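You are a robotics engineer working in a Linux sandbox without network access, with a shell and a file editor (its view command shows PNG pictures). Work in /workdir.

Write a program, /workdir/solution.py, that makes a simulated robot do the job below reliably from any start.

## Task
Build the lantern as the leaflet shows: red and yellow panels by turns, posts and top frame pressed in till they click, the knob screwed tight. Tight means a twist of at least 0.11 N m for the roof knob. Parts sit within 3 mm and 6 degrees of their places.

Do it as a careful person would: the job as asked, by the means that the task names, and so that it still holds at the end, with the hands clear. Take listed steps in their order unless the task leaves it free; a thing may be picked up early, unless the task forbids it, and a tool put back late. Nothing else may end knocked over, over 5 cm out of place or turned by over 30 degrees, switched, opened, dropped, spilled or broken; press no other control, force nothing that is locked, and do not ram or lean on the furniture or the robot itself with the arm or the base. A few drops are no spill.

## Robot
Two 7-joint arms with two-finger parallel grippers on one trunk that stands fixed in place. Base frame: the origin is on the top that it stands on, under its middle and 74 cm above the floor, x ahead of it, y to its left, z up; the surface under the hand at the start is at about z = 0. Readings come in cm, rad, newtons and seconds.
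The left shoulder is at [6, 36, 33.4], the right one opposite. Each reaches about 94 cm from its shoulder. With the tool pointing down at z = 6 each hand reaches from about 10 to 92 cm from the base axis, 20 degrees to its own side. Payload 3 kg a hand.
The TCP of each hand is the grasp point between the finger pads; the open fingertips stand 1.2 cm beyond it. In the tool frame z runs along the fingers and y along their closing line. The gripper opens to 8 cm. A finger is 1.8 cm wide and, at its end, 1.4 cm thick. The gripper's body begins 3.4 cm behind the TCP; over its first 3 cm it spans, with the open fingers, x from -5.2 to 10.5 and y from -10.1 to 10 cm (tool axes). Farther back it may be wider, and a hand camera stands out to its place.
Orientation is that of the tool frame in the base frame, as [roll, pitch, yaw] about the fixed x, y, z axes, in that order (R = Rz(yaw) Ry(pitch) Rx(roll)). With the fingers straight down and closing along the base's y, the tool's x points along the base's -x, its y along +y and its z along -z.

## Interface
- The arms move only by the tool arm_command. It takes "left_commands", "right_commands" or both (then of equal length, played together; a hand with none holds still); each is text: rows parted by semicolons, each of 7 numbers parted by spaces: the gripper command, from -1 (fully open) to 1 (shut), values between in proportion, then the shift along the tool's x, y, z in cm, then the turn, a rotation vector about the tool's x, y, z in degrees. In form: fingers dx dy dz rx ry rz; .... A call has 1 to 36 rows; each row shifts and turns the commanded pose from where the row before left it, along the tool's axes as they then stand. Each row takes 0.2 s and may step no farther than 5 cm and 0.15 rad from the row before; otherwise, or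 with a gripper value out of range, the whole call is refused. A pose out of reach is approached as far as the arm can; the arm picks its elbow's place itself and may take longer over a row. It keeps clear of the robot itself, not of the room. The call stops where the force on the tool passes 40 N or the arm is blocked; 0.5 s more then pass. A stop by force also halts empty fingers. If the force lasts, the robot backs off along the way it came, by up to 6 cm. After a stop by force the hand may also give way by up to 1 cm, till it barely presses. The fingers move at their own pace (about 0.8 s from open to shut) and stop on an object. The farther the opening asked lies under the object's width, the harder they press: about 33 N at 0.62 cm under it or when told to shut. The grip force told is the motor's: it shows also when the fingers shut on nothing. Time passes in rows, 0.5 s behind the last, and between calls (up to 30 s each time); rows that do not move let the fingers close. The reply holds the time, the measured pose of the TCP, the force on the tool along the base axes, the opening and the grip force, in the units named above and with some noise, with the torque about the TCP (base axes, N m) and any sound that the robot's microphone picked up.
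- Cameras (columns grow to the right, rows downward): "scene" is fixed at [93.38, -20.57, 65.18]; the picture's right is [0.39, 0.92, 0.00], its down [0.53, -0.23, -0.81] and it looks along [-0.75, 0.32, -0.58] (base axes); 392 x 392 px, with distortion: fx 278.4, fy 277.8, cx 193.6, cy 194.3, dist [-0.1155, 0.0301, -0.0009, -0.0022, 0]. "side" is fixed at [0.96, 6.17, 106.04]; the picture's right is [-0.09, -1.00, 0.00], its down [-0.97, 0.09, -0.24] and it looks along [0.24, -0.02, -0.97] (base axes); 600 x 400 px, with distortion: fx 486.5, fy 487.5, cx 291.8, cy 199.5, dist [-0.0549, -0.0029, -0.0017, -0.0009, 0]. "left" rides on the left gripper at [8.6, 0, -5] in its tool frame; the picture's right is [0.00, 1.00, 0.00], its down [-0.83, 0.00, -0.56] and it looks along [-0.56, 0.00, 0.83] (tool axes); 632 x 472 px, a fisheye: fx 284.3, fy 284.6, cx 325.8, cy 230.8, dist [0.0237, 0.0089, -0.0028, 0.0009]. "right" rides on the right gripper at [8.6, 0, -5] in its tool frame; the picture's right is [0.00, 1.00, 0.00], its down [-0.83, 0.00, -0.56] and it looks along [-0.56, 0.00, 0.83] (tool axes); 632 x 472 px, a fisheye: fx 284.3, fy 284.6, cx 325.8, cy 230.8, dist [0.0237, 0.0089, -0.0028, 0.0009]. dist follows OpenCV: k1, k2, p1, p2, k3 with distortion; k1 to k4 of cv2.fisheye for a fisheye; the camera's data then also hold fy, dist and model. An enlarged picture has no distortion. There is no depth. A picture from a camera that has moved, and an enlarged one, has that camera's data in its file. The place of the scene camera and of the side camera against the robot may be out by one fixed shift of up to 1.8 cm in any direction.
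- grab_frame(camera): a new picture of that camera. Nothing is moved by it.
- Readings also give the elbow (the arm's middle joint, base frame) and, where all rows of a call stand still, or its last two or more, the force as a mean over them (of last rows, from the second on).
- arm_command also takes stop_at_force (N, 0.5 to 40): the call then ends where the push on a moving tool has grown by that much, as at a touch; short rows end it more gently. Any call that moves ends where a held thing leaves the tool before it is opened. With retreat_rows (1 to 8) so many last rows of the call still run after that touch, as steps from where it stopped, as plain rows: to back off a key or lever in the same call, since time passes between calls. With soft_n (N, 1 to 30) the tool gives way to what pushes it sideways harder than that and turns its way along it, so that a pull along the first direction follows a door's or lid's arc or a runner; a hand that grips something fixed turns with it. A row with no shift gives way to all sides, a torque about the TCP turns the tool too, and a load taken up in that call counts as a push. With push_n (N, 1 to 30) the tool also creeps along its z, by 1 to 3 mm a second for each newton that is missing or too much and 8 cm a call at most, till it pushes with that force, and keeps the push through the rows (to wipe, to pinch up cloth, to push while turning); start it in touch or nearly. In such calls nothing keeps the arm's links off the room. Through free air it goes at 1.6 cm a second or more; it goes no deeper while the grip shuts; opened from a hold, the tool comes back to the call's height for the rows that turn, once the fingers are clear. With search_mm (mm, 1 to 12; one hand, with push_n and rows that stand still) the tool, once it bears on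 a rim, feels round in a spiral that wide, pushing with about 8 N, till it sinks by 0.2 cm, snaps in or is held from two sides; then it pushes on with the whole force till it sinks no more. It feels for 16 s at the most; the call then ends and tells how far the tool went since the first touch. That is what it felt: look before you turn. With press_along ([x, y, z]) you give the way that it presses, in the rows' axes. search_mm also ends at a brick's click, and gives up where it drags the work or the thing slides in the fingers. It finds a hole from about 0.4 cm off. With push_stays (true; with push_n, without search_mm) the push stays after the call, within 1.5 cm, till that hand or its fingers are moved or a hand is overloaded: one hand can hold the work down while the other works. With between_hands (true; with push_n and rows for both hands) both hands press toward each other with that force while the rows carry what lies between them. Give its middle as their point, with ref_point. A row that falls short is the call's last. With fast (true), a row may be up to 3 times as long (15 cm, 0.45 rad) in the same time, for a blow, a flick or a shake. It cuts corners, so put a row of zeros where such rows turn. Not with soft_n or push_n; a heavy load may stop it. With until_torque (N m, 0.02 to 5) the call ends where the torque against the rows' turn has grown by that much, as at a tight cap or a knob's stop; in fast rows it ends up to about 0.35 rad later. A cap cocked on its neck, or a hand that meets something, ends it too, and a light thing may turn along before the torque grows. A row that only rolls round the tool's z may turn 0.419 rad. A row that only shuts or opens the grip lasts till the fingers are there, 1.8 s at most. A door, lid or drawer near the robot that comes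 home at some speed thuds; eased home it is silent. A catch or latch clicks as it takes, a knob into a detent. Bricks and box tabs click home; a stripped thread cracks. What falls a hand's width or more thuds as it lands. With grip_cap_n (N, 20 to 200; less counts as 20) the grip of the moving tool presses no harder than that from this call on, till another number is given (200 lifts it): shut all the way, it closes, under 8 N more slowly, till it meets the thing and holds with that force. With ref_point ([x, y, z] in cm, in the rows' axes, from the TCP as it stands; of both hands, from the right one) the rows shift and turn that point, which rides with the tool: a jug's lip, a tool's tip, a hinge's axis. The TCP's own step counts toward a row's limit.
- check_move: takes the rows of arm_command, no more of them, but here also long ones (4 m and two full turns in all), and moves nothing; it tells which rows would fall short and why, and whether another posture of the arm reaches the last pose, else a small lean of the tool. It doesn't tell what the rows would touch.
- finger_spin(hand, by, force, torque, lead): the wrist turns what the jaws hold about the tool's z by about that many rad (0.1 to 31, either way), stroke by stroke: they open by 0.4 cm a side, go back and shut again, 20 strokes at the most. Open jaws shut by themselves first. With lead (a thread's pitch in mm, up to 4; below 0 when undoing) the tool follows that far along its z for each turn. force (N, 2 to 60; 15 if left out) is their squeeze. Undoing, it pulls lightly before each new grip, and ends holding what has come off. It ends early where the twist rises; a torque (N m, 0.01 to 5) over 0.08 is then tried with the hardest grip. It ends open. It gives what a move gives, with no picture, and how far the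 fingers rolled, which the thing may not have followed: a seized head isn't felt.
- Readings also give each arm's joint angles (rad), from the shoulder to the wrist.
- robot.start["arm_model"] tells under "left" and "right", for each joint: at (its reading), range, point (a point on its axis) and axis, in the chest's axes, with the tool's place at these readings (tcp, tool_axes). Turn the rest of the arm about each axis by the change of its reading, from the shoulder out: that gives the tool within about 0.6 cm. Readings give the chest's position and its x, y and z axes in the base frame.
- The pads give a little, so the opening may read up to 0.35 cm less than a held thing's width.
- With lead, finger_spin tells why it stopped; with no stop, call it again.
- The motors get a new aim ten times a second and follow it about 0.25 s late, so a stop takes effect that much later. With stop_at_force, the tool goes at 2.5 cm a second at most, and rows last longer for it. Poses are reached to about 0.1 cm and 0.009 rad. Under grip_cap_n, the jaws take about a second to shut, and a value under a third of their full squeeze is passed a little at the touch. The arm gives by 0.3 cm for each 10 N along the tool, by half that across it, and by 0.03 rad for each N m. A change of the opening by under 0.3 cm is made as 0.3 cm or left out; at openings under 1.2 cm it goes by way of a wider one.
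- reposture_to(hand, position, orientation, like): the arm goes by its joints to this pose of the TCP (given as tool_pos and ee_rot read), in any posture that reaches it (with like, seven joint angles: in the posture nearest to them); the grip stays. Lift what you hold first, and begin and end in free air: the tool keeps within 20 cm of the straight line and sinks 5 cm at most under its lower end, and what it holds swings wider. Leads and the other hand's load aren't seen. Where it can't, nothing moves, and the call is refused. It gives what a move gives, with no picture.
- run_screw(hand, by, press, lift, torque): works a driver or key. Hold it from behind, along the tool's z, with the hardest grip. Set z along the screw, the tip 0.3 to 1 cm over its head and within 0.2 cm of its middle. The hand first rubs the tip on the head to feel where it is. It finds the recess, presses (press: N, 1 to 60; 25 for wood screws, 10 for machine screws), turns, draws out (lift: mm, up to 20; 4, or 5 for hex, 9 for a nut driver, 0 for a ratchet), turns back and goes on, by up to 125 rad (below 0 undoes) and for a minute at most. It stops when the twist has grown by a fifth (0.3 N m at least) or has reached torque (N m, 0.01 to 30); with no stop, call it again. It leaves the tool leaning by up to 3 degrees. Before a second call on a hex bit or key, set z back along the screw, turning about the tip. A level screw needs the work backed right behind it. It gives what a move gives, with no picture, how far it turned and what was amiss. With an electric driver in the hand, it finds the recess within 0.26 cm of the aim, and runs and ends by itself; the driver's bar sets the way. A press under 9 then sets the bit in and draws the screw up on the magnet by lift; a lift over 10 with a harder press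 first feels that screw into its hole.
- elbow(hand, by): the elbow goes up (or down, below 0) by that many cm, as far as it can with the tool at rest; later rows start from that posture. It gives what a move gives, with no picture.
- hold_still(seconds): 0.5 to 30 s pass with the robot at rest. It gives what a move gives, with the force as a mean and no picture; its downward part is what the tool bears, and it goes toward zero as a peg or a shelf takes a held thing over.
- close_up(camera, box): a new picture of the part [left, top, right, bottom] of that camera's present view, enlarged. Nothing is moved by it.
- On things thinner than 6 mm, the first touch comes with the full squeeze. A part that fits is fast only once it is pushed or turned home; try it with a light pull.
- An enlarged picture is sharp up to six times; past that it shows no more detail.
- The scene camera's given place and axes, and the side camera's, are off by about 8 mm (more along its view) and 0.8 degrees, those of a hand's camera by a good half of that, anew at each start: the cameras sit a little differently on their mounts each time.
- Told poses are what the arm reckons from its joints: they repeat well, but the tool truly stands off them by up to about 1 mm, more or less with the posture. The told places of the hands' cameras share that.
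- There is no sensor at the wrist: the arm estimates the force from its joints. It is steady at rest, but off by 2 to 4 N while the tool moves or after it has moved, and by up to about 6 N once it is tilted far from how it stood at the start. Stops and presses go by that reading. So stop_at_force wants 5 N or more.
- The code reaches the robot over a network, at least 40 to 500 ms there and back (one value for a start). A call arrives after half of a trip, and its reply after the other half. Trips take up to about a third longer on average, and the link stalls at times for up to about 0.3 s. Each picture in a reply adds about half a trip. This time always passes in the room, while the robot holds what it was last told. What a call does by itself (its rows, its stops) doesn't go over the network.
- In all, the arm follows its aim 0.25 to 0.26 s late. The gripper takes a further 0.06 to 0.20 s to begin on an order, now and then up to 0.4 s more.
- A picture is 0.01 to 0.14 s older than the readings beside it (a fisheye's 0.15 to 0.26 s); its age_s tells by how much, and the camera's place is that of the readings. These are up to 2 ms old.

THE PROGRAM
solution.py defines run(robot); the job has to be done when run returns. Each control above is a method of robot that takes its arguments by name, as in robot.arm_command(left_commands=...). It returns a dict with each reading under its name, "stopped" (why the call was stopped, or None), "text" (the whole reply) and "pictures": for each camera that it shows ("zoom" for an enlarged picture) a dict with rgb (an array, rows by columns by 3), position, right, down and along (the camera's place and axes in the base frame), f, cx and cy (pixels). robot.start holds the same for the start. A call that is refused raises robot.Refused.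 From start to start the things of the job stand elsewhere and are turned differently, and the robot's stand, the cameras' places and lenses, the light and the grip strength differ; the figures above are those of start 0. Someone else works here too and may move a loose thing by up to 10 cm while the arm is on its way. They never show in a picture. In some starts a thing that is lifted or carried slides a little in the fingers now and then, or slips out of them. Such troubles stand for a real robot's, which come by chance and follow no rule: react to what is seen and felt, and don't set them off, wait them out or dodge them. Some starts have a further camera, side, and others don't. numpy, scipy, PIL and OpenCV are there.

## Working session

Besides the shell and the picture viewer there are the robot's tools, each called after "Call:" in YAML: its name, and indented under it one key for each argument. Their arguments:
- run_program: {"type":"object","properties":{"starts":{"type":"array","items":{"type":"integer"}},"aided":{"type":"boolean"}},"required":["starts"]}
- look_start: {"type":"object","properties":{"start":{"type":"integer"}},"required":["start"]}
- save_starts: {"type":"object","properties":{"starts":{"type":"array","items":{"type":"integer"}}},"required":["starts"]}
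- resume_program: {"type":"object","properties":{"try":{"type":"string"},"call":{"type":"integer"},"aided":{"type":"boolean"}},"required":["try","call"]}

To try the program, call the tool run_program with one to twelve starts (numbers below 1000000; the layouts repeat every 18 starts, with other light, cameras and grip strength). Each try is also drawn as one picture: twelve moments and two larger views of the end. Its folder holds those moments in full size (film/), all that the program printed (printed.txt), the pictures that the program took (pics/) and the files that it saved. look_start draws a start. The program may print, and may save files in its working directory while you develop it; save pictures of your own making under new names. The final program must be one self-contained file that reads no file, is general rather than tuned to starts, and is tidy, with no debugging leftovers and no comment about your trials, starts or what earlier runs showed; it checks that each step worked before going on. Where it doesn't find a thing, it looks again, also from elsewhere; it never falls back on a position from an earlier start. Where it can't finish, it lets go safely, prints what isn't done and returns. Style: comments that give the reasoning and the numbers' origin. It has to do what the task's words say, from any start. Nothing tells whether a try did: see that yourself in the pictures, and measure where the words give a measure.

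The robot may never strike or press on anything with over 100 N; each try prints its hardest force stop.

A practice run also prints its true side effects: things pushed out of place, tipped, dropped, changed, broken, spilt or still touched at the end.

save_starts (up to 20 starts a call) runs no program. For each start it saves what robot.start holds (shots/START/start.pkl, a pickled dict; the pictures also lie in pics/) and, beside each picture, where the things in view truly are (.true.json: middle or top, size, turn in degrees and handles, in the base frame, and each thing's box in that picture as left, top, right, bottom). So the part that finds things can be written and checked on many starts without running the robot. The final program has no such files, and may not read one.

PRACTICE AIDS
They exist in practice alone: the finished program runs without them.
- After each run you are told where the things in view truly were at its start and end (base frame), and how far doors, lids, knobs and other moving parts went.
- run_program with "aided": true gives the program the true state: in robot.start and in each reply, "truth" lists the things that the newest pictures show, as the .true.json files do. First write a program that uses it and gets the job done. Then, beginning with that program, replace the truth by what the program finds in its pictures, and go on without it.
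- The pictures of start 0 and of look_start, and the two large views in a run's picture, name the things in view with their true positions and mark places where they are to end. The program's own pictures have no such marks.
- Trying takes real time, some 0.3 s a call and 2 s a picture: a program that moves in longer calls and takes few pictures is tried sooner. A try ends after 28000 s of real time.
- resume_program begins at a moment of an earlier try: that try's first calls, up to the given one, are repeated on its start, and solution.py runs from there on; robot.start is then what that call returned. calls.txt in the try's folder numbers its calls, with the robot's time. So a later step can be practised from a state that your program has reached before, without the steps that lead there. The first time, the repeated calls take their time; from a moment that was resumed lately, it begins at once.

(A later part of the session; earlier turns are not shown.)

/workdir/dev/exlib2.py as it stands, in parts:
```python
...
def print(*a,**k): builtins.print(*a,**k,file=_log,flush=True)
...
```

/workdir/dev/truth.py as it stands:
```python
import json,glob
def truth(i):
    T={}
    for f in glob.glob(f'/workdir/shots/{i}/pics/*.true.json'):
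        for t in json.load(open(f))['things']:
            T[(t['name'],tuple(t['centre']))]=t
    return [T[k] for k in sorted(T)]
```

View /workdir/view/a.png

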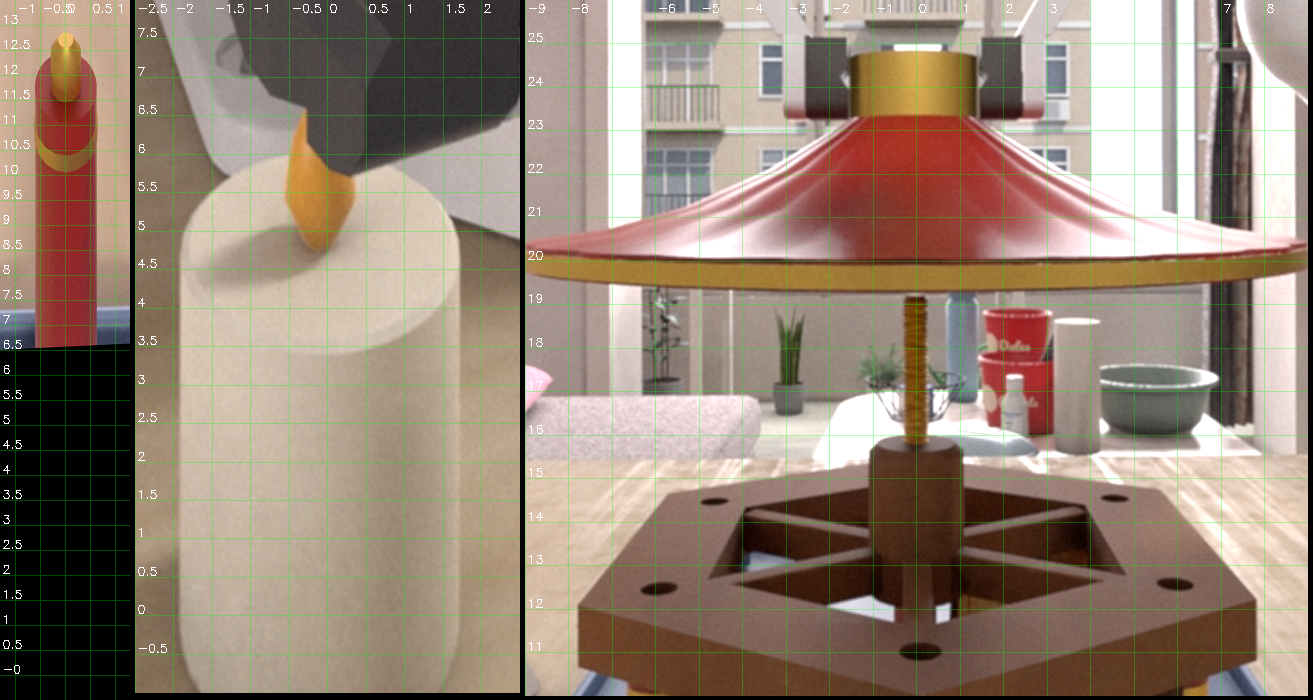

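```bash
cd /workdir && ls -la . src dev && cat src/1_geometry.py
```

```text
.:
total 48
drwxr-xr-x  9 agent agent 4096 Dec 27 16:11 .
drwxr-xr-x 22 root  root  4096 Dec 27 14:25 ..
drwxr-xr-x  2 agent agent 4096 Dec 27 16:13 dev
drwxr-xr-x  2 agent agent 4096 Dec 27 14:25 pics
drwxr-xr-x 36 agent agent 4096 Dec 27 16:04 runs
drwxr-xr-x 20 agent agent 4096 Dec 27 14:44 shots
-rw-r--r--  1 agent agent 4745 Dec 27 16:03 solution.py
drwxr-xr-x  2 agent agent 4096 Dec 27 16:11 src
drwxr-xr-x  3 agent agent 4096 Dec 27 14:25 start0
drwxr-xr-x  2 agent agent 4096 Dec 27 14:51 view

dev:
total 124
drwxr-xr-x 2 agent agent 4096 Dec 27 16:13 .
drwxr-xr-x 9 agent agent 4096 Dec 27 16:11 ..
-rw-r--r-- 1 agent agent 8982 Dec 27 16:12 cal.pkl
-rw-r--r-- 1 agent agent 4667 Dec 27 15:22 collect.py
-rw-r--r-- 1 agent agent 3876 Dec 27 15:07 exlib.py
-rw-r--r-- 1 agent agent 3974 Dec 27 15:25 exlib2.py
-rw-r--r-- 1 agent agent 6586 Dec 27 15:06 geo.py
-rw-r--r-- 1 agent agent  743 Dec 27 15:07 kin.py
-rw-r--r-- 1 agent agent  932 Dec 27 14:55 m1.py
-rw-r--r-- 1 agent agent  615 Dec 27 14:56 m2.py
-rw-r--r-- 1 agent agent 1957 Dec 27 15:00 m3.py
-rw-r--r-- 1 agent agent 1760 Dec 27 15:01 m4.py
-rw-r--r-- 1 agent agent 1630 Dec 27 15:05 m5.py
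-rw-r--r-- 1 agent agent 2417 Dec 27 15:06 m6.py
-rw-r--r-- 1 agent agent  972 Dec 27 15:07 m7.py
-rw-r--r-- 1 agent agent  297 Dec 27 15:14 m8.py
-rw-r--r-- 1 agent agent  387 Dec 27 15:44 m9.py
-rw-r--r-- 1 agent agent  650 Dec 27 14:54 mont.py
-rw-r--r-- 1 agent agent  176 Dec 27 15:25 mount0r.npy
-rw-r--r-- 1 agent agent  176 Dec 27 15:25 mount16l.npy
-rw-r--r-- 1 agent agent  176 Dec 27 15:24 mount16r.npy
-rw-r--r-- 1 agent agent 3504 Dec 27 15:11 probe1.txt
-rw-r--r-- 1 agent agent 1864 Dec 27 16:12 t1.py
-rw-r--r-- 1 agent agent 1365 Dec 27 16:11 t2.py
-rw-r--r-- 1 agent agent 1156 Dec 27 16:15 t3.py
-rw-r--r-- 1 agent agent 2809 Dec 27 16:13 t4.py
-rw-r--r-- 1 agent agent  236 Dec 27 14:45 truth.py

src:
total 24
drwxr-xr-x 2 agent agent  4096 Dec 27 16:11 .
drwxr-xr-x 9 agent agent  4096 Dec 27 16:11 ..
-rw-r--r-- 1 agent agent  3553 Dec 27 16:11 1_geometry.py
-rw-r--r-- 1 agent agent 11149 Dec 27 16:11 2_vision.py
"""Builds the hexagonal lantern in the leaflet's order.

    holder, candle, six posts, three red panels, three yellow panels, top frame, roof, knob

Every part goes through the same cycle: find it, measure it from close by, choose an arm and a grip
that suit both the pick and the place, measure it again in the fingers, lower it by feel and check
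that it sits. A part that no single grip can bring home is first set down where a better grip is
possible. All seeing is done with the two hand cameras, which are calibrated on the lantern's base.

Lengths are in cm, angles in degrees unless said otherwise, and poses are 4 x 4 matrices.
"""
import itertools
from collections import namedtuple

import cv2
import numpy as np
from scipy.spatial.transform import Rotation

RANDOM = np.random.default_rng(0)
UP = np.array([0.0, 0.0, 1.0])
inverse = np.linalg.inv


# ------------------------------------------------------------------------------------------------
# Poses
# ------------------------------------------------------------------------------------------------

def shift(x=0.0, y=0.0, z=0.0):
    pose = np.eye(4)
    pose[:3, 3] = x, y, z
    return pose


def turn(axis, degrees):
    """A turn about the axis "x", "y" or "z"."""
    i, j = {"x": (1, 2), "y": (2, 0), "z": (0, 1)}[axis]
    cos, sin = np.cos(np.radians(degrees)), np.sin(np.radians(degrees))
    pose = np.eye(4)
    pose[i, i], pose[i, j], pose[j, i], pose[j, j] = cos, -sin, sin, cos
    return pose


def apply(pose, points):
    """Points carried by one pose, or by each of a stack of poses."""
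    return points @ np.swapaxes(pose[..., :3, :3], -1, -2) + pose[..., None, :3, 3]


def nudged(pose, step):
    """The pose shifted by step[:3] and turned about its own origin by step[3:] (rad), both in the
    outer frame's axes. A stack of steps gives a stack of poses."""
    step = np.asarray(step, float)
    out = np.broadcast_to(pose, step.shape[:-1] + (4, 4)).copy()
    out[..., :3, :3] = Rotation.from_rotvec(step[..., 3:]).as_matrix() @ pose[:3, :3]
    out[..., :3, 3] += step[..., :3]
    return out


def step_between(start, end):
    """The step with which `nudged` turns one pose into the other."""
    rotation = Rotation.from_matrix(end[:3, :3] @ start[:3, :3].T)
    return np.r_[end[:3, 3] - start[:3, 3], rotation.as_rotvec()]


def spread(across, up, tilt, yaw):
    """Standard deviations of a step: horizontal and vertical in cm, tilt and yaw in degrees."""
    return np.r_[across, across, up, np.radians([tilt, tilt, yaw])]


def length(vectors):
    return np.linalg.norm(vectors, axis=-1)


def unit(vectors):
    return vectors / (length(vectors)[..., None] + 1e-12)


def angle_between(a, b):
    return np.degrees(np.arccos(np.clip(unit(a) @ unit(b), -1, 1)))


def heading(vector):
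    return np.degrees(np.arctan2(vector[1], vector[0]))


def wrapped(degrees, period=360):
    return (degrees + period / 2) % period - period / 2


def circle(radius, height, count, phase=0.0):
    angles = np.radians(phase + np.arange(count) * 360 / count)
    return np.c_[radius * np.cos(angles), radius * np.sin(angles), np.full(count, float(height))]


def lattice(xs, ys, zs):
    return np.array(list(itertools.product(xs, ys, zs)), float)


def balls(points, radius):
    """Spheres as rows of x, y, z, radius. Obstacles and things that block a view are made of them."""
    return np.c_[points, np.full(len(points), radius)]


def moved_balls(pose, spheres):
    return np.c_[apply(pose, spheres[:, :3]), spheres[:, 3]]


NO_BALLS = np.zeros((0, 4))
```

```bash
cd /workdir && cat src/2_vision.py && cat dev/t1.py dev/t2.py
```

```text
# ------------------------------------------------------------------------------------------------
# Pictures, and fitting a part's edges to them
# ------------------------------------------------------------------------------------------------

class View:
    """One picture of a hand camera, whole (fisheye) or enlarged (pinhole)."""

    def __init__(self, picture, mount):
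        self.picture = picture
        # The blur takes out the grain; the offset keeps colour ratios sane in black places.
        self.rgb = cv2.GaussianBlur(picture["rgb"].astype(np.float32), (0, 0), 1.0) + 4
        axes = np.array([picture["right"], picture["down"], picture["along"]]).T
        self.told = shift(*picture["position"])
        self.told[:3, :3] = Rotation.from_matrix(axes).as_matrix()
        self.remount(mount)

    def remount(self, mount):
        """`mount` is the step from the told to the true camera pose, in the camera's own axes."""
        self.pose = self.told @ nudged(np.eye(4), mount)
        self.eye = self.pose[:3, 3]

    def pixels(self, local):
        """Where points given in the camera's frame show in the picture."""
        p = self.picture
        if p.get("model") == "fisheye":
            off_axis = np.hypot(local[..., 0], local[..., 1]) + 1e-9
            theta = np.arctan2(off_axis, local[..., 2])
            scale = theta * np.polyval([*p["dist"][::-1], 1], theta ** 2) / off_axis
        else:
            scale = 1 / np.maximum(local[..., 2], 1e-3)
        return np.stack([p["cx"] + p["f"] * local[..., 0] * scale,
                         p["cy"] + p.get("fy", p["f"]) * local[..., 1] * scale], -1)

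    def project(self, points):
        return self.pixels((points - self.eye) @ self.pose[:3, :3])

    def inside(self, pixels, border=4):
        size = np.array(self.rgb.shape[1::-1])
        return np.all((pixels > border) & (pixels < size - border), axis=-1)


def sample(image, pixels):
    """Interpolated values at a 2-D array of pixels."""
    pixels = pixels.astype(np.float32)
    return cv2.remap(image, pixels[..., 0], pixels[..., 1], cv2.INTER_LINEAR,
                     borderMode=cv2.BORDER_REPLICATE)


def hidden(eye, points, spheres):
    """Which points lie behind one of the spheres, as seen from the eye."""
    rays, centres = points - eye, spheres[:, :3] - eye
    along = unit(rays) @ centres.T
    missed_by = (centres ** 2).sum(1) - along ** 2
    in_front = (along > 0) & (along < length(rays)[:, None] - spheres[:, 3])
    return (in_front & (missed_by < spheres[:, 3] ** 2)).any(1)


# Points on a model's edges, the edge's direction there, the way across it, and the weights of
# red, green and blue whose sum rises that way.
Edges = namedtuple("Edges", "points along across contrast")

# Weights for the contrasts that occur. Each uses the colour that the inner side lacks the most.
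OFF_GOLD = (-0.5, -0.5, 1.0)
OFF_RED = (-1.0, 1.0, 0.0)          # also off the red-brown wood
OFF_WARM = (-1.0, 0.0, 1.0)
OFF_DARK = (0.4, 0.4, 0.2)
ONTO_RED = (1.0, -1.0, 0.0)


def edges(points, along, across, contrast):
    return Edges(points, *(np.broadcast_to(np.asarray(v, float), points.shape)
                           for v in (along, across, contrast)))


def joined(parts):
    return Edges(*(np.vstack(column) for column in zip(*parts)))


def chosen(parts, keep):
    return Edges(*(column[keep] for column in parts))


def moved_edges(pose, parts):
    axes = pose[:3, :3].T
    return Edges(apply(pose, parts.points), parts.along @ axes, parts.across @ axes, parts.contrast)


def ring(radius, height, contrast, count=16):
    out = circle(1, 0, count)
    return edges(circle(radius, height, count), np.cross(UP, out), out, contrast)


def line(start, end, across, contrast, count=8):
    start, end = np.array(start, float), np.array(end, float)
    return edges(np.linspace(start, end, count), unit(end - start), across, contrast)


def sixfold(*parts):
    return joined([moved_edges(turn("z", 60 * k), part) for k in range(6) for part in parts])


def silhouette(profile, eye, contrast, hexagon=False):
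    """The outline of a turned solid, or of a hexagonal one with corners on its x axis, as seen from
    the eye. The profile lists (radius, height) from the bottom up."""
    radii, heights = np.array(profile, float).T
    if hexagon:
        parts = [sixfold(line([0.95 * r, 0.0866 * r, h], [0.55 * r, 0.7794 * r, h], UP, contrast))
                 for r, h in profile]
    else:
        parts = [ring(r, h, contrast, int(np.clip(24 * r, 12, 60))) for r, h in profile if r > 0.1]
        for (r0, h0), (r1, h1) in zip(profile, profile[1:]):
            # A cone's two outline generators are where a plane through the eye touches it.
            cosine = (r0 + (r1 - r0) * (eye[2] - h0) / (h1 - h0)) / (length(eye[:2]) + 1e-9)
            for side in (-1, 1) if abs(cosine) < 1 and h1 - h0 > 0.2 else ():
                around = heading(eye) + side * np.degrees(np.arccos(cosine))
                low, high = circle(r0, h0, 1, around)[0], circle(r1, h1, 1, around)[0]
                parts.append(line(0.9 * low + 0.1 * high, 0.1 * low + 0.9 * high, UP, contrast,
                                  int(np.clip(3 * (h1 - h0), 3, 24))))
    points, along, _, weights = joined(parts)
    sight = unit(points - eye)
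    across = unit(np.cross(along, sight))
    depths = np.sinh(np.linspace(-6, 6, 161)) * 0.05      # dense near the edge, out to 10 cm

    def strikes(side):
        ray = (points + side * across)[:, None] + sight[:, None] * depths[:, None]
        radius = length(ray[..., :2])
        if hexagon:
            radius = (ray @ circle(1 / 0.866, 0, 6, 30).T).max(-1)
        return (radius < np.interp(ray[..., 2], heights, radii, left=-1, right=-1)).any(1)

    # A candidate is on the outline if a ray just to one side strikes the solid and the other misses.
    ahead, behind = strikes(0.03), strikes(-0.03)
    return chosen(Edges(points, along, across * np.where(ahead, -1, 1)[:, None], weights), ahead != behind)


# step: the fitted parameters; doubt: their standard deviations; share: the part of the visible
# model edges that the pictures confirm; count: how many edge points do so.
Fit = namedtuple("Fit", "step doubt share count")

EDGE_MIN = 0.06         # the least relative colour change that counts as an edge; grain gives 0.02
EDGE_NOISE = 3.0        # px; well above the scatter, as model errors are shared by many points


def edge_responses(view, pixels, normals, contrast, reach, signed):
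    """How strongly each edge shows at offsets of -reach ... reach px along its normal."""
    offsets = np.arange(-reach - 1.5, reach + 1.51, 0.5)
    track = pixels[:, None] + offsets[:, None] * normals[:, None]
    beside = (normals[:, ::-1] * [-1, 1])[:, None]
    colours = sum(sample(view.rgb, track + k * beside) for k in (-2, 0, 2))
    # Dividing by the local mean makes the response independent of the light, while a step in it
    # stays symmetric, so that its middle is the edge.
    mean = cv2.blur(colours, (25, 1), borderType=cv2.BORDER_REPLICATE)[:, 3:-3]
    change = ((colours[:, 6:] - colours[:, :-6]) / mean * contrast[:, None]).sum(2)
    return change if signed else np.abs(change)


def fit_edges(kind, views, placing, sigma, spheres=NO_BALLS):
    """Fits the parameters of `placing(step, view)`, the kind's pose in the view's camera frame.

    `sigma` tells how far each parameter may be off. A random search over that range finds the
    basin, so that no edge is taken for its neighbour; Gauss-Newton rounds then finish."""
    count = len(sigma)

    def measure(scaled, reach):
        """Per edge point: its responses, and how far (px) one sigma of each parameter moves it."""
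        responses, slopes = [], []
        for view in views:
            local = placing(scaled * sigma, view)
            model = kind.outline(inverse(local)[:3, 3])
            seen = view.inside(view.pixels(apply(local, model.points)))
            seen &= ~hidden(view.eye, apply(view.pose @ local, model.points), spheres)
            if not seen.any():
                continue
            points, along, across, contrast = chosen(model, seen)
            pixels, ahead, outside = (view.pixels(apply(local, points + 0.01 * d))
                                      for d in (0, along, across))
            normals = unit((ahead - pixels)[:, ::-1] * [1, -1])
            normals *= np.sign(((outside - pixels) * normals).sum(1))[:, None]
            probes = np.array([placing((scaled + 0.01 * e) * sigma, view) for e in np.eye(count)])
            slopes.append(((view.pixels(apply(probes, points)) - pixels) * normals).sum(2).T / 0.01)
            responses.append(edge_responses(view, pixels, normals, contrast, reach, kind.signed))
        return (np.vstack(responses), np.vstack(slopes)) if slopes else (None, None)

    scaled, reach = np.zeros(count), 90
    failure = Fit(scaled, sigma, 0.0, 0)
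    responses, slopes = measure(scaled, reach)
    if responses is None:
        return failure
    votes = np.clip(responses / (4 * EDGE_MIN) - 0.2, 0, 1).astype(np.float32)
    rows, typical = np.arange(len(votes)), np.median(length(slopes))
    elite, scatter = np.zeros((1, count)), 1.3
    for _ in range(8):
        slack = max(1.0, 0.3 * scatter * typical)
        widened = cv2.blur(cv2.dilate(votes, np.ones((1, 2 * int(slack) + 1))), (2 * int(slack) + 1, 1))
        tries = elite[RANDOM.integers(len(elite), size=900)] + scatter * RANDOM.normal(size=(900, count))
        tries = np.vstack([elite, tries])
        columns = np.clip(np.rint(2 * (tries @ slopes.T + reach)), 0, 4 * reach).astype(int)
        scores = widened[rows, columns].mean(1) - 0.004 * (tries ** 2).sum(1)
        elite, scatter = tries[np.argsort(-scores)[:12]], scatter * 0.55
    scaled = elite[0]

    for reach in (8, 5, 4, 3):
        responses, slopes = measure(scaled, reach)
        if responses is None:
            return failure
        offsets = np.arange(-reach, reach + 0.1, 0.5)
        peak = 1 + np.argmax((responses * np.exp(-0.5 * (offsets / reach) ** 2))[:, 1:-1], 1)
        before, top, after = (responses[np.arange(len(peak)), peak + k] for k in (-1, 0, 1))
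        found = offsets[peak] + 0.5 * np.clip((before - after) / (2 * (before - 2 * top + after) - 1e-9), -1, 1)
        change = np.zeros(count)
        for _ in range(6):
            error = found - slopes @ change
            weight = (top > EDGE_MIN) / (1 + (error / (0.25 * reach)) ** 2) / EDGE_NOISE ** 2
            normal = slopes.T @ (weight[:, None] * slopes) + np.eye(count)
            change = np.linalg.solve(normal, slopes.T @ (weight * found) - scaled)
        scaled = scaled + change
    good = (top > EDGE_MIN) & (np.abs(error) < 1.5)
    return Fit(scaled * sigma, np.sqrt(np.diag(inverse(normal))) * sigma, good.mean(), int(good.sum()))


def fit_pose(kind, pose, views, sigma, spheres=NO_BALLS):
    """The kind's pose near the given one that fits the views best, and the fit itself."""
    fit = fit_edges(kind, views, lambda step, view: inverse(view.pose) @ nudged(pose, step), sigma, spheres)
    return nudged(pose, fit.step), fit

import sys,glob,pickle,time
exec(open('/workdir/src/1_geometry.py').read()+open('/workdir/src/2_vision.py').read())
np.set_printoptions(precision=3,suppress=True,linewidth=170)
def rundir(l): return glob.glob(f'/workdir/runs/00[89]_start{l+18}')[0]
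def ld(f,m=np.zeros(6)):
    d=pickle.load(open(f,'rb')); v=View(d['pic'],m); v.S=d['S']; v.hand=d['hand']; v.truth=d.get('truth') or d['S'].get('truth')
    v.tool=shift(*v.S[v.hand+'_tool_pos']); v.tool[:3,:3]=Rotation.from_euler('xyz',v.S[v.hand+'_ee_rot']).as_matrix(); return v
def draw(v,kind,pose,gain=1.3):
    im=np.clip(v.picture['rgb']*gain,0,255).astype(np.uint8)
    e=kind.outline(apply(inverse(pose),v.eye[None])[0])
    for p in v.project(apply(pose,e.points)):
        if abs(p).max()<5000: cv2.circle(im,tuple(int(a) for a in p*16),14,(0,255,0),-1,cv2.LINE_AA,4)
    return im
def save(ims,cols=3,scale=1,f='/workdir/view/a.png'):
    H=max(i.shape[0] for i in ims); W=max(i.shape[1] for i in ims)
    ims=[np.pad(i,((0,H-i.shape[0]),(0,W-i.shape[1]),(0,0))) for i in ims]; cols=min(cols,len(ims))
    ims+=[ims[0]*0]*(-len(ims)%cols)
    im=np.vstack([np.hstack(ims[k:k+cols]) for k in range(0,len(ims),cols)])
    cv2.imwrite(f,cv2.resize(im,None,fx=scale,fy=scale,interpolation=cv2.INTER_AREA)[...,::-1])
sys.path.insert(0,'/workdir/dev')
from truth import truth
def tpose(t): return shift(*t['centre'][:2],t['foot_top_z'][0])@turn('z',t['yaw'])
import os
CAL=pickle.load(open('/workdir/dev/cal.pkl','rb')) if os.path.exists('/workdir/dev/cal.pkl') else None
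def sv(l,n): return ld(f'{rundir(l)}/{n}.pkl',CAL[l,n[0]][0])
def rect(v,T,xs,ys,step=2,gain=1.4):
    from geo import grid
    P=apply(T,np.stack([*np.meshgrid(xs,ys),np.zeros((len(ys),len(xs)))],-1))
    u=v.project(P).astype(np.float32)
    return grid(cv2.remap(v.picture['rgb'],u[...,0],u[...,1],cv2.INTER_CUBIC),xs,ys,step,gain)
exec(open('/workdir/dev/t1.py').read())
class B:
    signed=True
    marks=sixfold(moved_edges(shift(6),ring(.41,2.25,OFF_DARK,12)),*[moved_edges(turn('z',30),line([5.196+s*.18,-1.9,2.25],[5.196+s*.18,1.9,2.25],[s,0,0],OFF_DARK,7)) for s in (-1,1)])
    def outline(s,eye): return s.marks
out={}
for l in range(18):
  for h in 'rl':
    vs=[ld(f'{rundir(l)}/{h}c{i}.pkl') for i in range(3)]
    T=tpose([t for t in truth(l) if t['name']=='lantern base'][0]); t0=time.time()
    per=[fit_pose(B(),T,[v],spread(.5,.6,.5,1.5)) for v in vs]
    P=circle(6,2.25,6)
    from scipy.optimize import least_squares
    def local(q,v): return inverse(v.told@nudged(np.eye(4),q[:6]))@nudged(T,[q[6],q[7],0,0,0,q[8]])
    sg=np.r_[.6,.6,.6,.012,.012,.012,2,2,.1]
    q0=least_squares(lambda q:np.concatenate([(v.pixels(apply(local(q,v),P))-v.project(apply(p[0],P))).ravel() for v,p in zip(vs,per)]+[q/sg]),np.zeros(9)).x
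    f=fit_edges(B(),vs,lambda s,v:local(q0+s,v),np.r_[.15,.15,.15,.006,.006,.006,.1,.1,.01]); q=q0+f.step
    for v in vs: v.remount(q[:6])
    T2=nudged(T,[q[6],q[7],0,0,0,q[8]])
    r=np.array([fit_pose(B(),T2,[v],spread(.1,.1,.01,.5))[1].step[:3] for v in vs])
    out[l,h]=(q[:6],T2)
    print(l,h,np.round([p[1].share for p in per],2),q,round(f.share,2),abs(r).max().round(3),round(time.time()-t0,1))
pickle.dump(out,open('/workdir/dev/cal.pkl','wb'))
```

```bash
cd /workdir && cat dev/t4.py dev/t3.py dev/truth.py && cat dev/exlib2.py && python3 -c "
import sys;sys.path.insert(0,'dev')
from truth import truth
for t in truth(16): print(t)
"
```

```text
exec(open('/workdir/dev/t1.py').read())
def chroma(rgb): return np.stack([np.log(rgb[...,0]/rgb[...,1]),np.log(rgb[...,2]/rgb[...,1]),np.log(rgb[...,1])],-1)
C={}
for l in range(18):
  T={}
  for t in truth(l): T.setdefault(t['name'],[]).append(t)
  for h in 'rl':
    vs=[sv(l,h+n) for n in ('s1','s2')]
    g=lattice(np.arange(5,60,2),np.arange(-60,61,2),[0]); cs=[]
    for v in vs:
        u=v.project(g); ok=v.inside(u)&(length(u-[326,231])<300)&(u[:,1]<300); cs.append(chroma(sample(v.rgb,u[None])[0][ok]))
    cs=np.vstack(cs); ref=np.median(cs,0)
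    for _ in range(10): ref=np.median(cs[length((cs-ref)[:,:2])<.08],0)
    if l<6 or l==14: print(l,h,ref,[np.median(chroma(v.rgb[455:468,280:360]).reshape(-1,3),0)-ref for v in vs])
    def add(name,P):
        for v in vs:
            u=v.project(P); ok=v.inside(u)&(length(u-[326,231])<300)&(u[:,1]<300)
            if ok.mean()>.9: C.setdefault(name,[]).append(np.c_[chroma(sample(v.rgb,u[None])[0][ok])-ref,np.full(ok.sum(),l)])
    add('brown',apply(tpose(T['lantern base'][0]),circle(3.8,2.4,12)))
    add('recess',apply(tpose(T['lantern base'][0]),circle(.8,2.0,6)))
    add('roof',apply(tpose(T['lantern roof'][0]),circle(5,1.6,12)))
    add('hub',apply(tpose(T['lantern roof'][0]),circle(.9,4.6,8)))
    for t in T['lantern post'][2:]: add('post',apply(tpose(t),lattice([0],[0],[3,5,7,9])))
    for t in T.get('candle holder',[]): add('holder',apply(tpose(t),circle(1.2,1.6,8)))
    for t in T.get('battery candle',[]): add('candle',apply(tpose(t),circle(1.0,2.5,8)))
    if h=='l':
        add('yellow',apply(tpose(T['blossom panel'][0]),lattice([-1.2,1.2],[0],[3,5,7,9])))
        add('fish',apply(tpose(T['fish panel'][0]),lattice([-1.3,1.3],[0],[3,5,7,9])))
        add('blue',apply(tpose(T['fish panel'][0]),lattice([8,12,16,20],[0,3],[0])))
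    add('table',apply(tpose(T['lantern base'][0]),lattice([-5,0,5],[-11],[0])))
    add('robot',lattice([6,9],[-36 if h=='r' else 36],[10,14]))
im=np.full((900,1100,3),255,np.uint8)
col=dict(brown=(150,80,30),recess=(0,0,0),roof=(255,0,0),hub=(255,160,0),post=(255,0,255),holder=(200,180,0),candle=(0,200,200),yellow=(120,220,0),fish=(120,0,0),blue=(0,0,255),table=(150,150,150),robot=(0,100,0))
for i,(n,c) in enumerate(C.items()):
    c=np.vstack(c); print('%7s'%n,len(c),np.percentile(c[:,:3],[10,50,90],axis=0).T.round(2).tolist())
    for p in c: cv2.circle(im,(int(400+p[0]*450),int(350-p[1]*400)),1,col[n],-1)
    cv2.putText(im,n,(10,20+20*i),0,.6,col[n],2)
for a in np.arange(-.75,1.6,.25): cv2.line(im,(int(400+a*450),0),(int(400+a*450),900),(220,220,220)); cv2.putText(im,'%g'%a,(int(400+a*450),890),0,.4,(0,0,0))
for a in np.arange(-1.25,1,.25): cv2.line(im,(0,int(350-a*400)),(1100,int(350-a*400)),(220,220,220)); cv2.putText(im,'%g'%a,(1050,int(350-a*400)),0,.4,(0,0,0))
save([im])
exec(open('/workdir/dev/t1.py').read())
ml=np.load('/workdir/dev/mount16l.npy'); mr=np.load('/workdir/dev/mount16r.npy')
def side(f,o,w,z0,z1,res=.02,dz=0):
    v=ld(f'/workdir/runs/{f}.pkl'); v.remount(ml if v.hand=='left' else mr)
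    a=heading(np.array(o)-v.eye[:2]); print(f,v.eye.round(1))
    return rect(v,shift(*o,dz)@turn('z',a-90)@turn('x',90),np.arange(-w,w,res),np.arange(z1,z0,-res),.5 if w<3 else 1,1.2)
import glob
print([f.split('/')[-1] for f in sorted(glob.glob('/workdir/runs/004_start16/*.pkl'))])
ims=[side('004_start16/post1',[48.75,-35.5],1.3,-.5,13.5,dz=.18),side('004_start16/candle0',[14.7,24.1],2.5,-1,8,.013),side('013_start16/s0',[38.95,0.05],9,10,26,.023)]
W=np.hstack([np.pad(i,((0,700-i.shape[0]),(0,5),(0,0))) for i in ims]); save([W])
v=ld('/workdir/runs/004_start16/post1.pkl'); q=v.S['right_joint angles']; s=1
T=shift(6,-36,33.4)@turn('z',s*np.degrees(q[0]))@turn('y',np.degrees(q[1]))@turn('z',s*np.degrees(q[2]))@shift(8.25,0,31.6)@turn('y',np.degrees(q[3]))@shift(-8.25,0,38.4)@turn('z',s*np.degrees(q[4]))@turn('y',np.degrees(q[5]))@shift(-8.8)@turn('z',s*np.degrees(q[6]))@shift(0,0,20.7)
print(inverse(T)@v.tool)
import json,glob
def truth(i):
    T={}
    for f in glob.glob(f'/workdir/shots/{i}/pics/*.true.json'):
        for t in json.load(open(f))['things']:
            T[(t['name'],tuple(t['centre']))]=t
    return [T[k] for k in sorted(T)]
import numpy as np, time, pickle, os, builtins
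_log=open('log.txt','w')
def print(*a,**k): builtins.print(*a,**k,file=_log,flush=True)
from scipy.spatial.transform import Rotation as Rot
from PIL import Image
def down(yaw=0,pitch=0,roll=0):
    return Rot.from_euler('z',yaw,degrees=True).as_matrix()@Rot.from_euler('y',pitch,degrees=True).as_matrix()@Rot.from_euler('x',roll,degrees=True).as_matrix()@np.diag([-1.,1,-1])
class X:
    def __init__(s,robot):
        s.r=robot; s.S=robot.start; s.g={'left':-1,'right':-1}; s.aim={h:s.pose(h) for h in s.g}
    def pose(s,h):
        return np.array(s.S[h+'_tool_pos'],float), Rot.from_euler('xyz',s.S[h+'_ee_rot']).as_matrix()
    def rows(s,h,p,R,big=False,step=4.5):
        p0,R0=s.aim[h]; p=np.array(p,float)
        rv=Rot.from_matrix(R0.T@R).as_rotvec()
        n=int(max(1,np.ceil(np.linalg.norm(p-p0)/step),np.ceil(np.linalg.norm(rv)/0.14)))
        rows=[]
        for k in range(n):
            Rk=R0@Rot.from_rotvec(rv*k/n).as_matrix()
            d=Rk.T@(p-p0)/n
            rows.append(' '.join('%.4f'%v for v in [s.g[h],*d,*np.degrees(rv/n)]))
        return rows
    def extra(s,r):
        return [l for l in r['text'].split('\n') if not l.startswith(('left_','right_','chest','clock','right joints allow','left joints allow'))]
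    def cmd(s,h,rows,**k):
        s.S=s.r.arm_command(**{h+'_commands':';'.join(rows)},**k)
        S=s.S
        print('  ',S[h+'_tool_pos'],S[h+'_ee_rot'],'F',S[h+'_contact_force'],'w',S[h+'_gripper_width'],S[h+'_grasp_force'],S['stopped'],S['clock'],s.extra(S))
    def go(s,h,p,R,step=4.5,**k):
        print('go',h,np.round(p,2).tolist(),end='')
        rows=s.rows(h,p,R,step=step)
        for i in range(0,len(rows),36): s.cmd(h,rows[i:i+36],**k)
        s.aim[h]=(np.array(p,float),R)
        q,Q=s.pose(h)
        if s.S['stopped'] or np.linalg.norm(q-p)>.5 or Rot.from_matrix(Q.T@R).magnitude()>.03: s.aim[h]=(q,Q); print('   resync')
    def grip(s,h,g,**k):
        s.g[h]=g; s.cmd(h,['%f 0 0 0 0 0 0'%g],**k)
    def shot(s,h,name,box=None):
        r=s.r.grab_frame(camera=h) if box is None else s.r.close_up(camera=h,box=[int(b) for b in box])
        p=list(r['pictures'].values())[0]
        Image.fromarray(p['rgb']).save(name+'.png')
        pickle.dump(dict(pic=p,S={k:v for k,v in s.S.items() if k!='pictures'},hand=h,truth=r.get('truth')),open(name+'.pkl','wb'))
        return p
    def zoom(s,h,name,P,half):
        p,R=s.pose(h)
        c=p+R@np.array([8.6,0,-5]); A=np.array([[0,1,0],[-.827,0,-.562],[-.562,0,.827]])@R.T
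        v=A@(np.array(P)-c); th=np.arctan2(np.hypot(v[0],v[1]),v[2]); r=th*(1+.0237*th**2+.0089*th**4)*284.3
        u=np.array([325.8,230.8])+r*v[:2]/np.hypot(v[0],v[1])
        return s.shot(h,name,[max(0,u[0]-half),max(0,u[1]-half),min(632,u[0]+half),min(472,u[1]+half)])

    def view(s,h,P,dist,yaw,pitch):
        """camera at dist from P, looking at it; pitch = tool pitch"""
        R=down(yaw,pitch); al=R@np.array([-.45,0,.893])
        s.go(h,np.array(P)-al*dist-R@np.array([8.6,0,-5]),R)
    def snap(s,h,name,P,half):
        s.S=s.r.hold_still(seconds=.5); s.zoom(h,name,P,half)

    def width(s,h,w,**k): s.grip(h,1-w/4,**k)
    def rel(s,h,d,**k): s.go(h,s.aim[h][0]+np.array(d),s.aim[h][1],**k)
    def rest(s,h,t=.5):
        s.S=s.r.hold_still(seconds=t); print('   rest',s.S[h+'_tool_pos'],s.S[h+'_contact_force'],s.S[h+'_wrist_torque'],s.S[h+'_gripper_width'],s.extra(s.S))

    def chk(s,h,way):
        p0,R0=s.aim[h]; rows=[]
        for p,R in way:
            p=np.array(p,float); rv=Rot.from_matrix(R0.T@R).as_rotvec()
            rows.append(' '.join('%.4f'%v for v in [s.g[h],*(R0.T@(p-p0)),*np.degrees(rv)])); p0,R0=p,R
        return s.r.check_move(**{h+'_commands':';'.join(rows)})['text']
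def code(t):
    if 'every row' in t: return 'OK '
    a='b' if "robot's body" in t else 'o' if 'other arm' in t else 'j' if 'at its end' in t else '?'
    return a+('- ' if 'no clear posture' in t else '+ ')
{'name': 'battery candle', 'centre': [14.7, 24.1, 3.5], 'size': [3.6, 3.6, 7.0], 'yaw': 100.0, 'tilt': 0, 'foot_top_z': [0.0, 7.0]}
{'name': 'blossom panel', 'centre': [35.3, 35.5, 6.1], 'size': [4.4, 0.3, 11.0], 'yaw': -88.0, 'tilt': 1, 'foot_top_z': [0.6, 11.6], 'box': [268, -25, 330, 2]}
{'name': 'blossom panel', 'centre': [39.5, 35.6, 6.1], 'size': [4.4, 0.3, 11.0], 'yaw': -88.0, 'tilt': 1, 'foot_top_z': [0.6, 11.6], 'box': [273, 25, 331, 38]}
{'name': 'blossom panel', 'centre': [47.7, 35.8, 6.1], 'size': [4.4, 0.3, 11.0], 'yaw': -88.0, 'tilt': 1, 'foot_top_z': [0.6, 11.6], 'box': [281, 104, 334, 125]}
{'name': 'candle holder', 'centre': [25.4, -2.7, 1.4], 'size': [4.5, 4.5, 2.8], 'yaw': -48.0, 'tilt': 0, 'foot_top_z': [0.0, 2.8], 'box': [31, -30, 75, 24]}
{'name': 'fish panel', 'centre': [26.7, 35.2, 6.1], 'size': [4.4, 0.3, 11.0], 'yaw': -88.0, 'tilt': 1, 'foot_top_z': [0.6, 11.6], 'box': [265, -106, 327, -75]}
{'name': 'fish panel', 'centre': [30.9, 35.3, 6.1], 'size': [4.4, 0.3, 11.0], 'yaw': -88.0, 'tilt': 1, 'foot_top_z': [0.6, 11.6], 'box': [261, -79, 329, -33]}
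{'name': 'fish panel', 'centre': [43.7, 35.7, 6.1], 'size': [4.4, 0.3, 11.0], 'yaw': -88.0, 'tilt': 1, 'foot_top_z': [0.6, 11.6], 'box': [277, 69, 333, 82]}
{'name': 'lantern base', 'centre': [39.0, 0.0, 1.2], 'size': [17.0, 14.7, 2.4], 'yaw': -90.0, 'tilt': 0, 'foot_top_z': [0.0, 2.4], 'box': [13, 2, 133, 145]}
{'name': 'lantern post', 'centre': [27.8, -35.2, 6.7], 'size': [1.2, 1.2, 12.1], 'yaw': -91.0, 'tilt': 0, 'foot_top_z': [0.6, 12.7]}
{'name': 'lantern post', 'centre': [32.0, -35.2, 6.7], 'size': [1.2, 1.2, 12.1], 'yaw': -91.0, 'tilt': 0, 'foot_top_z': [0.6, 12.7]}
{'name': 'lantern post', 'centre': [36.2, -35.3, 6.7], 'size': [1.2, 1.2, 12.1], 'yaw': -91.0, 'tilt': 0, 'foot_top_z': [0.6, 12.7]}
{'name': 'lantern post', 'centre': [40.4, -35.4, 6.7], 'size': [1.2, 1.2, 12.1], 'yaw': -91.0, 'tilt': 0, 'foot_top_z': [0.6, 12.7]}
{'name': 'lantern post', 'centre': [44.6, -35.5, 6.7], 'size': [1.2, 1.2, 12.1], 'yaw': -91.0, 'tilt': 0, 'foot_top_z': [0.6, 12.7]}
{'name': 'lantern post', 'centre': [48.8, -35.5, 6.7], 'size': [1.2, 1.2, 12.1], 'yaw': -91.0, 'tilt': 0, 'foot_top_z': [0.6, 12.7]}
{'name': 'lantern roof', 'centre': [42.0, -21.1, 2.9], 'size': [17.0, 17.0, 4.6], 'yaw': -91.0, 'tilt': 0, 'foot_top_z': [0.6, 5.2], 'box': [-7, 60, 54, 173]}
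```

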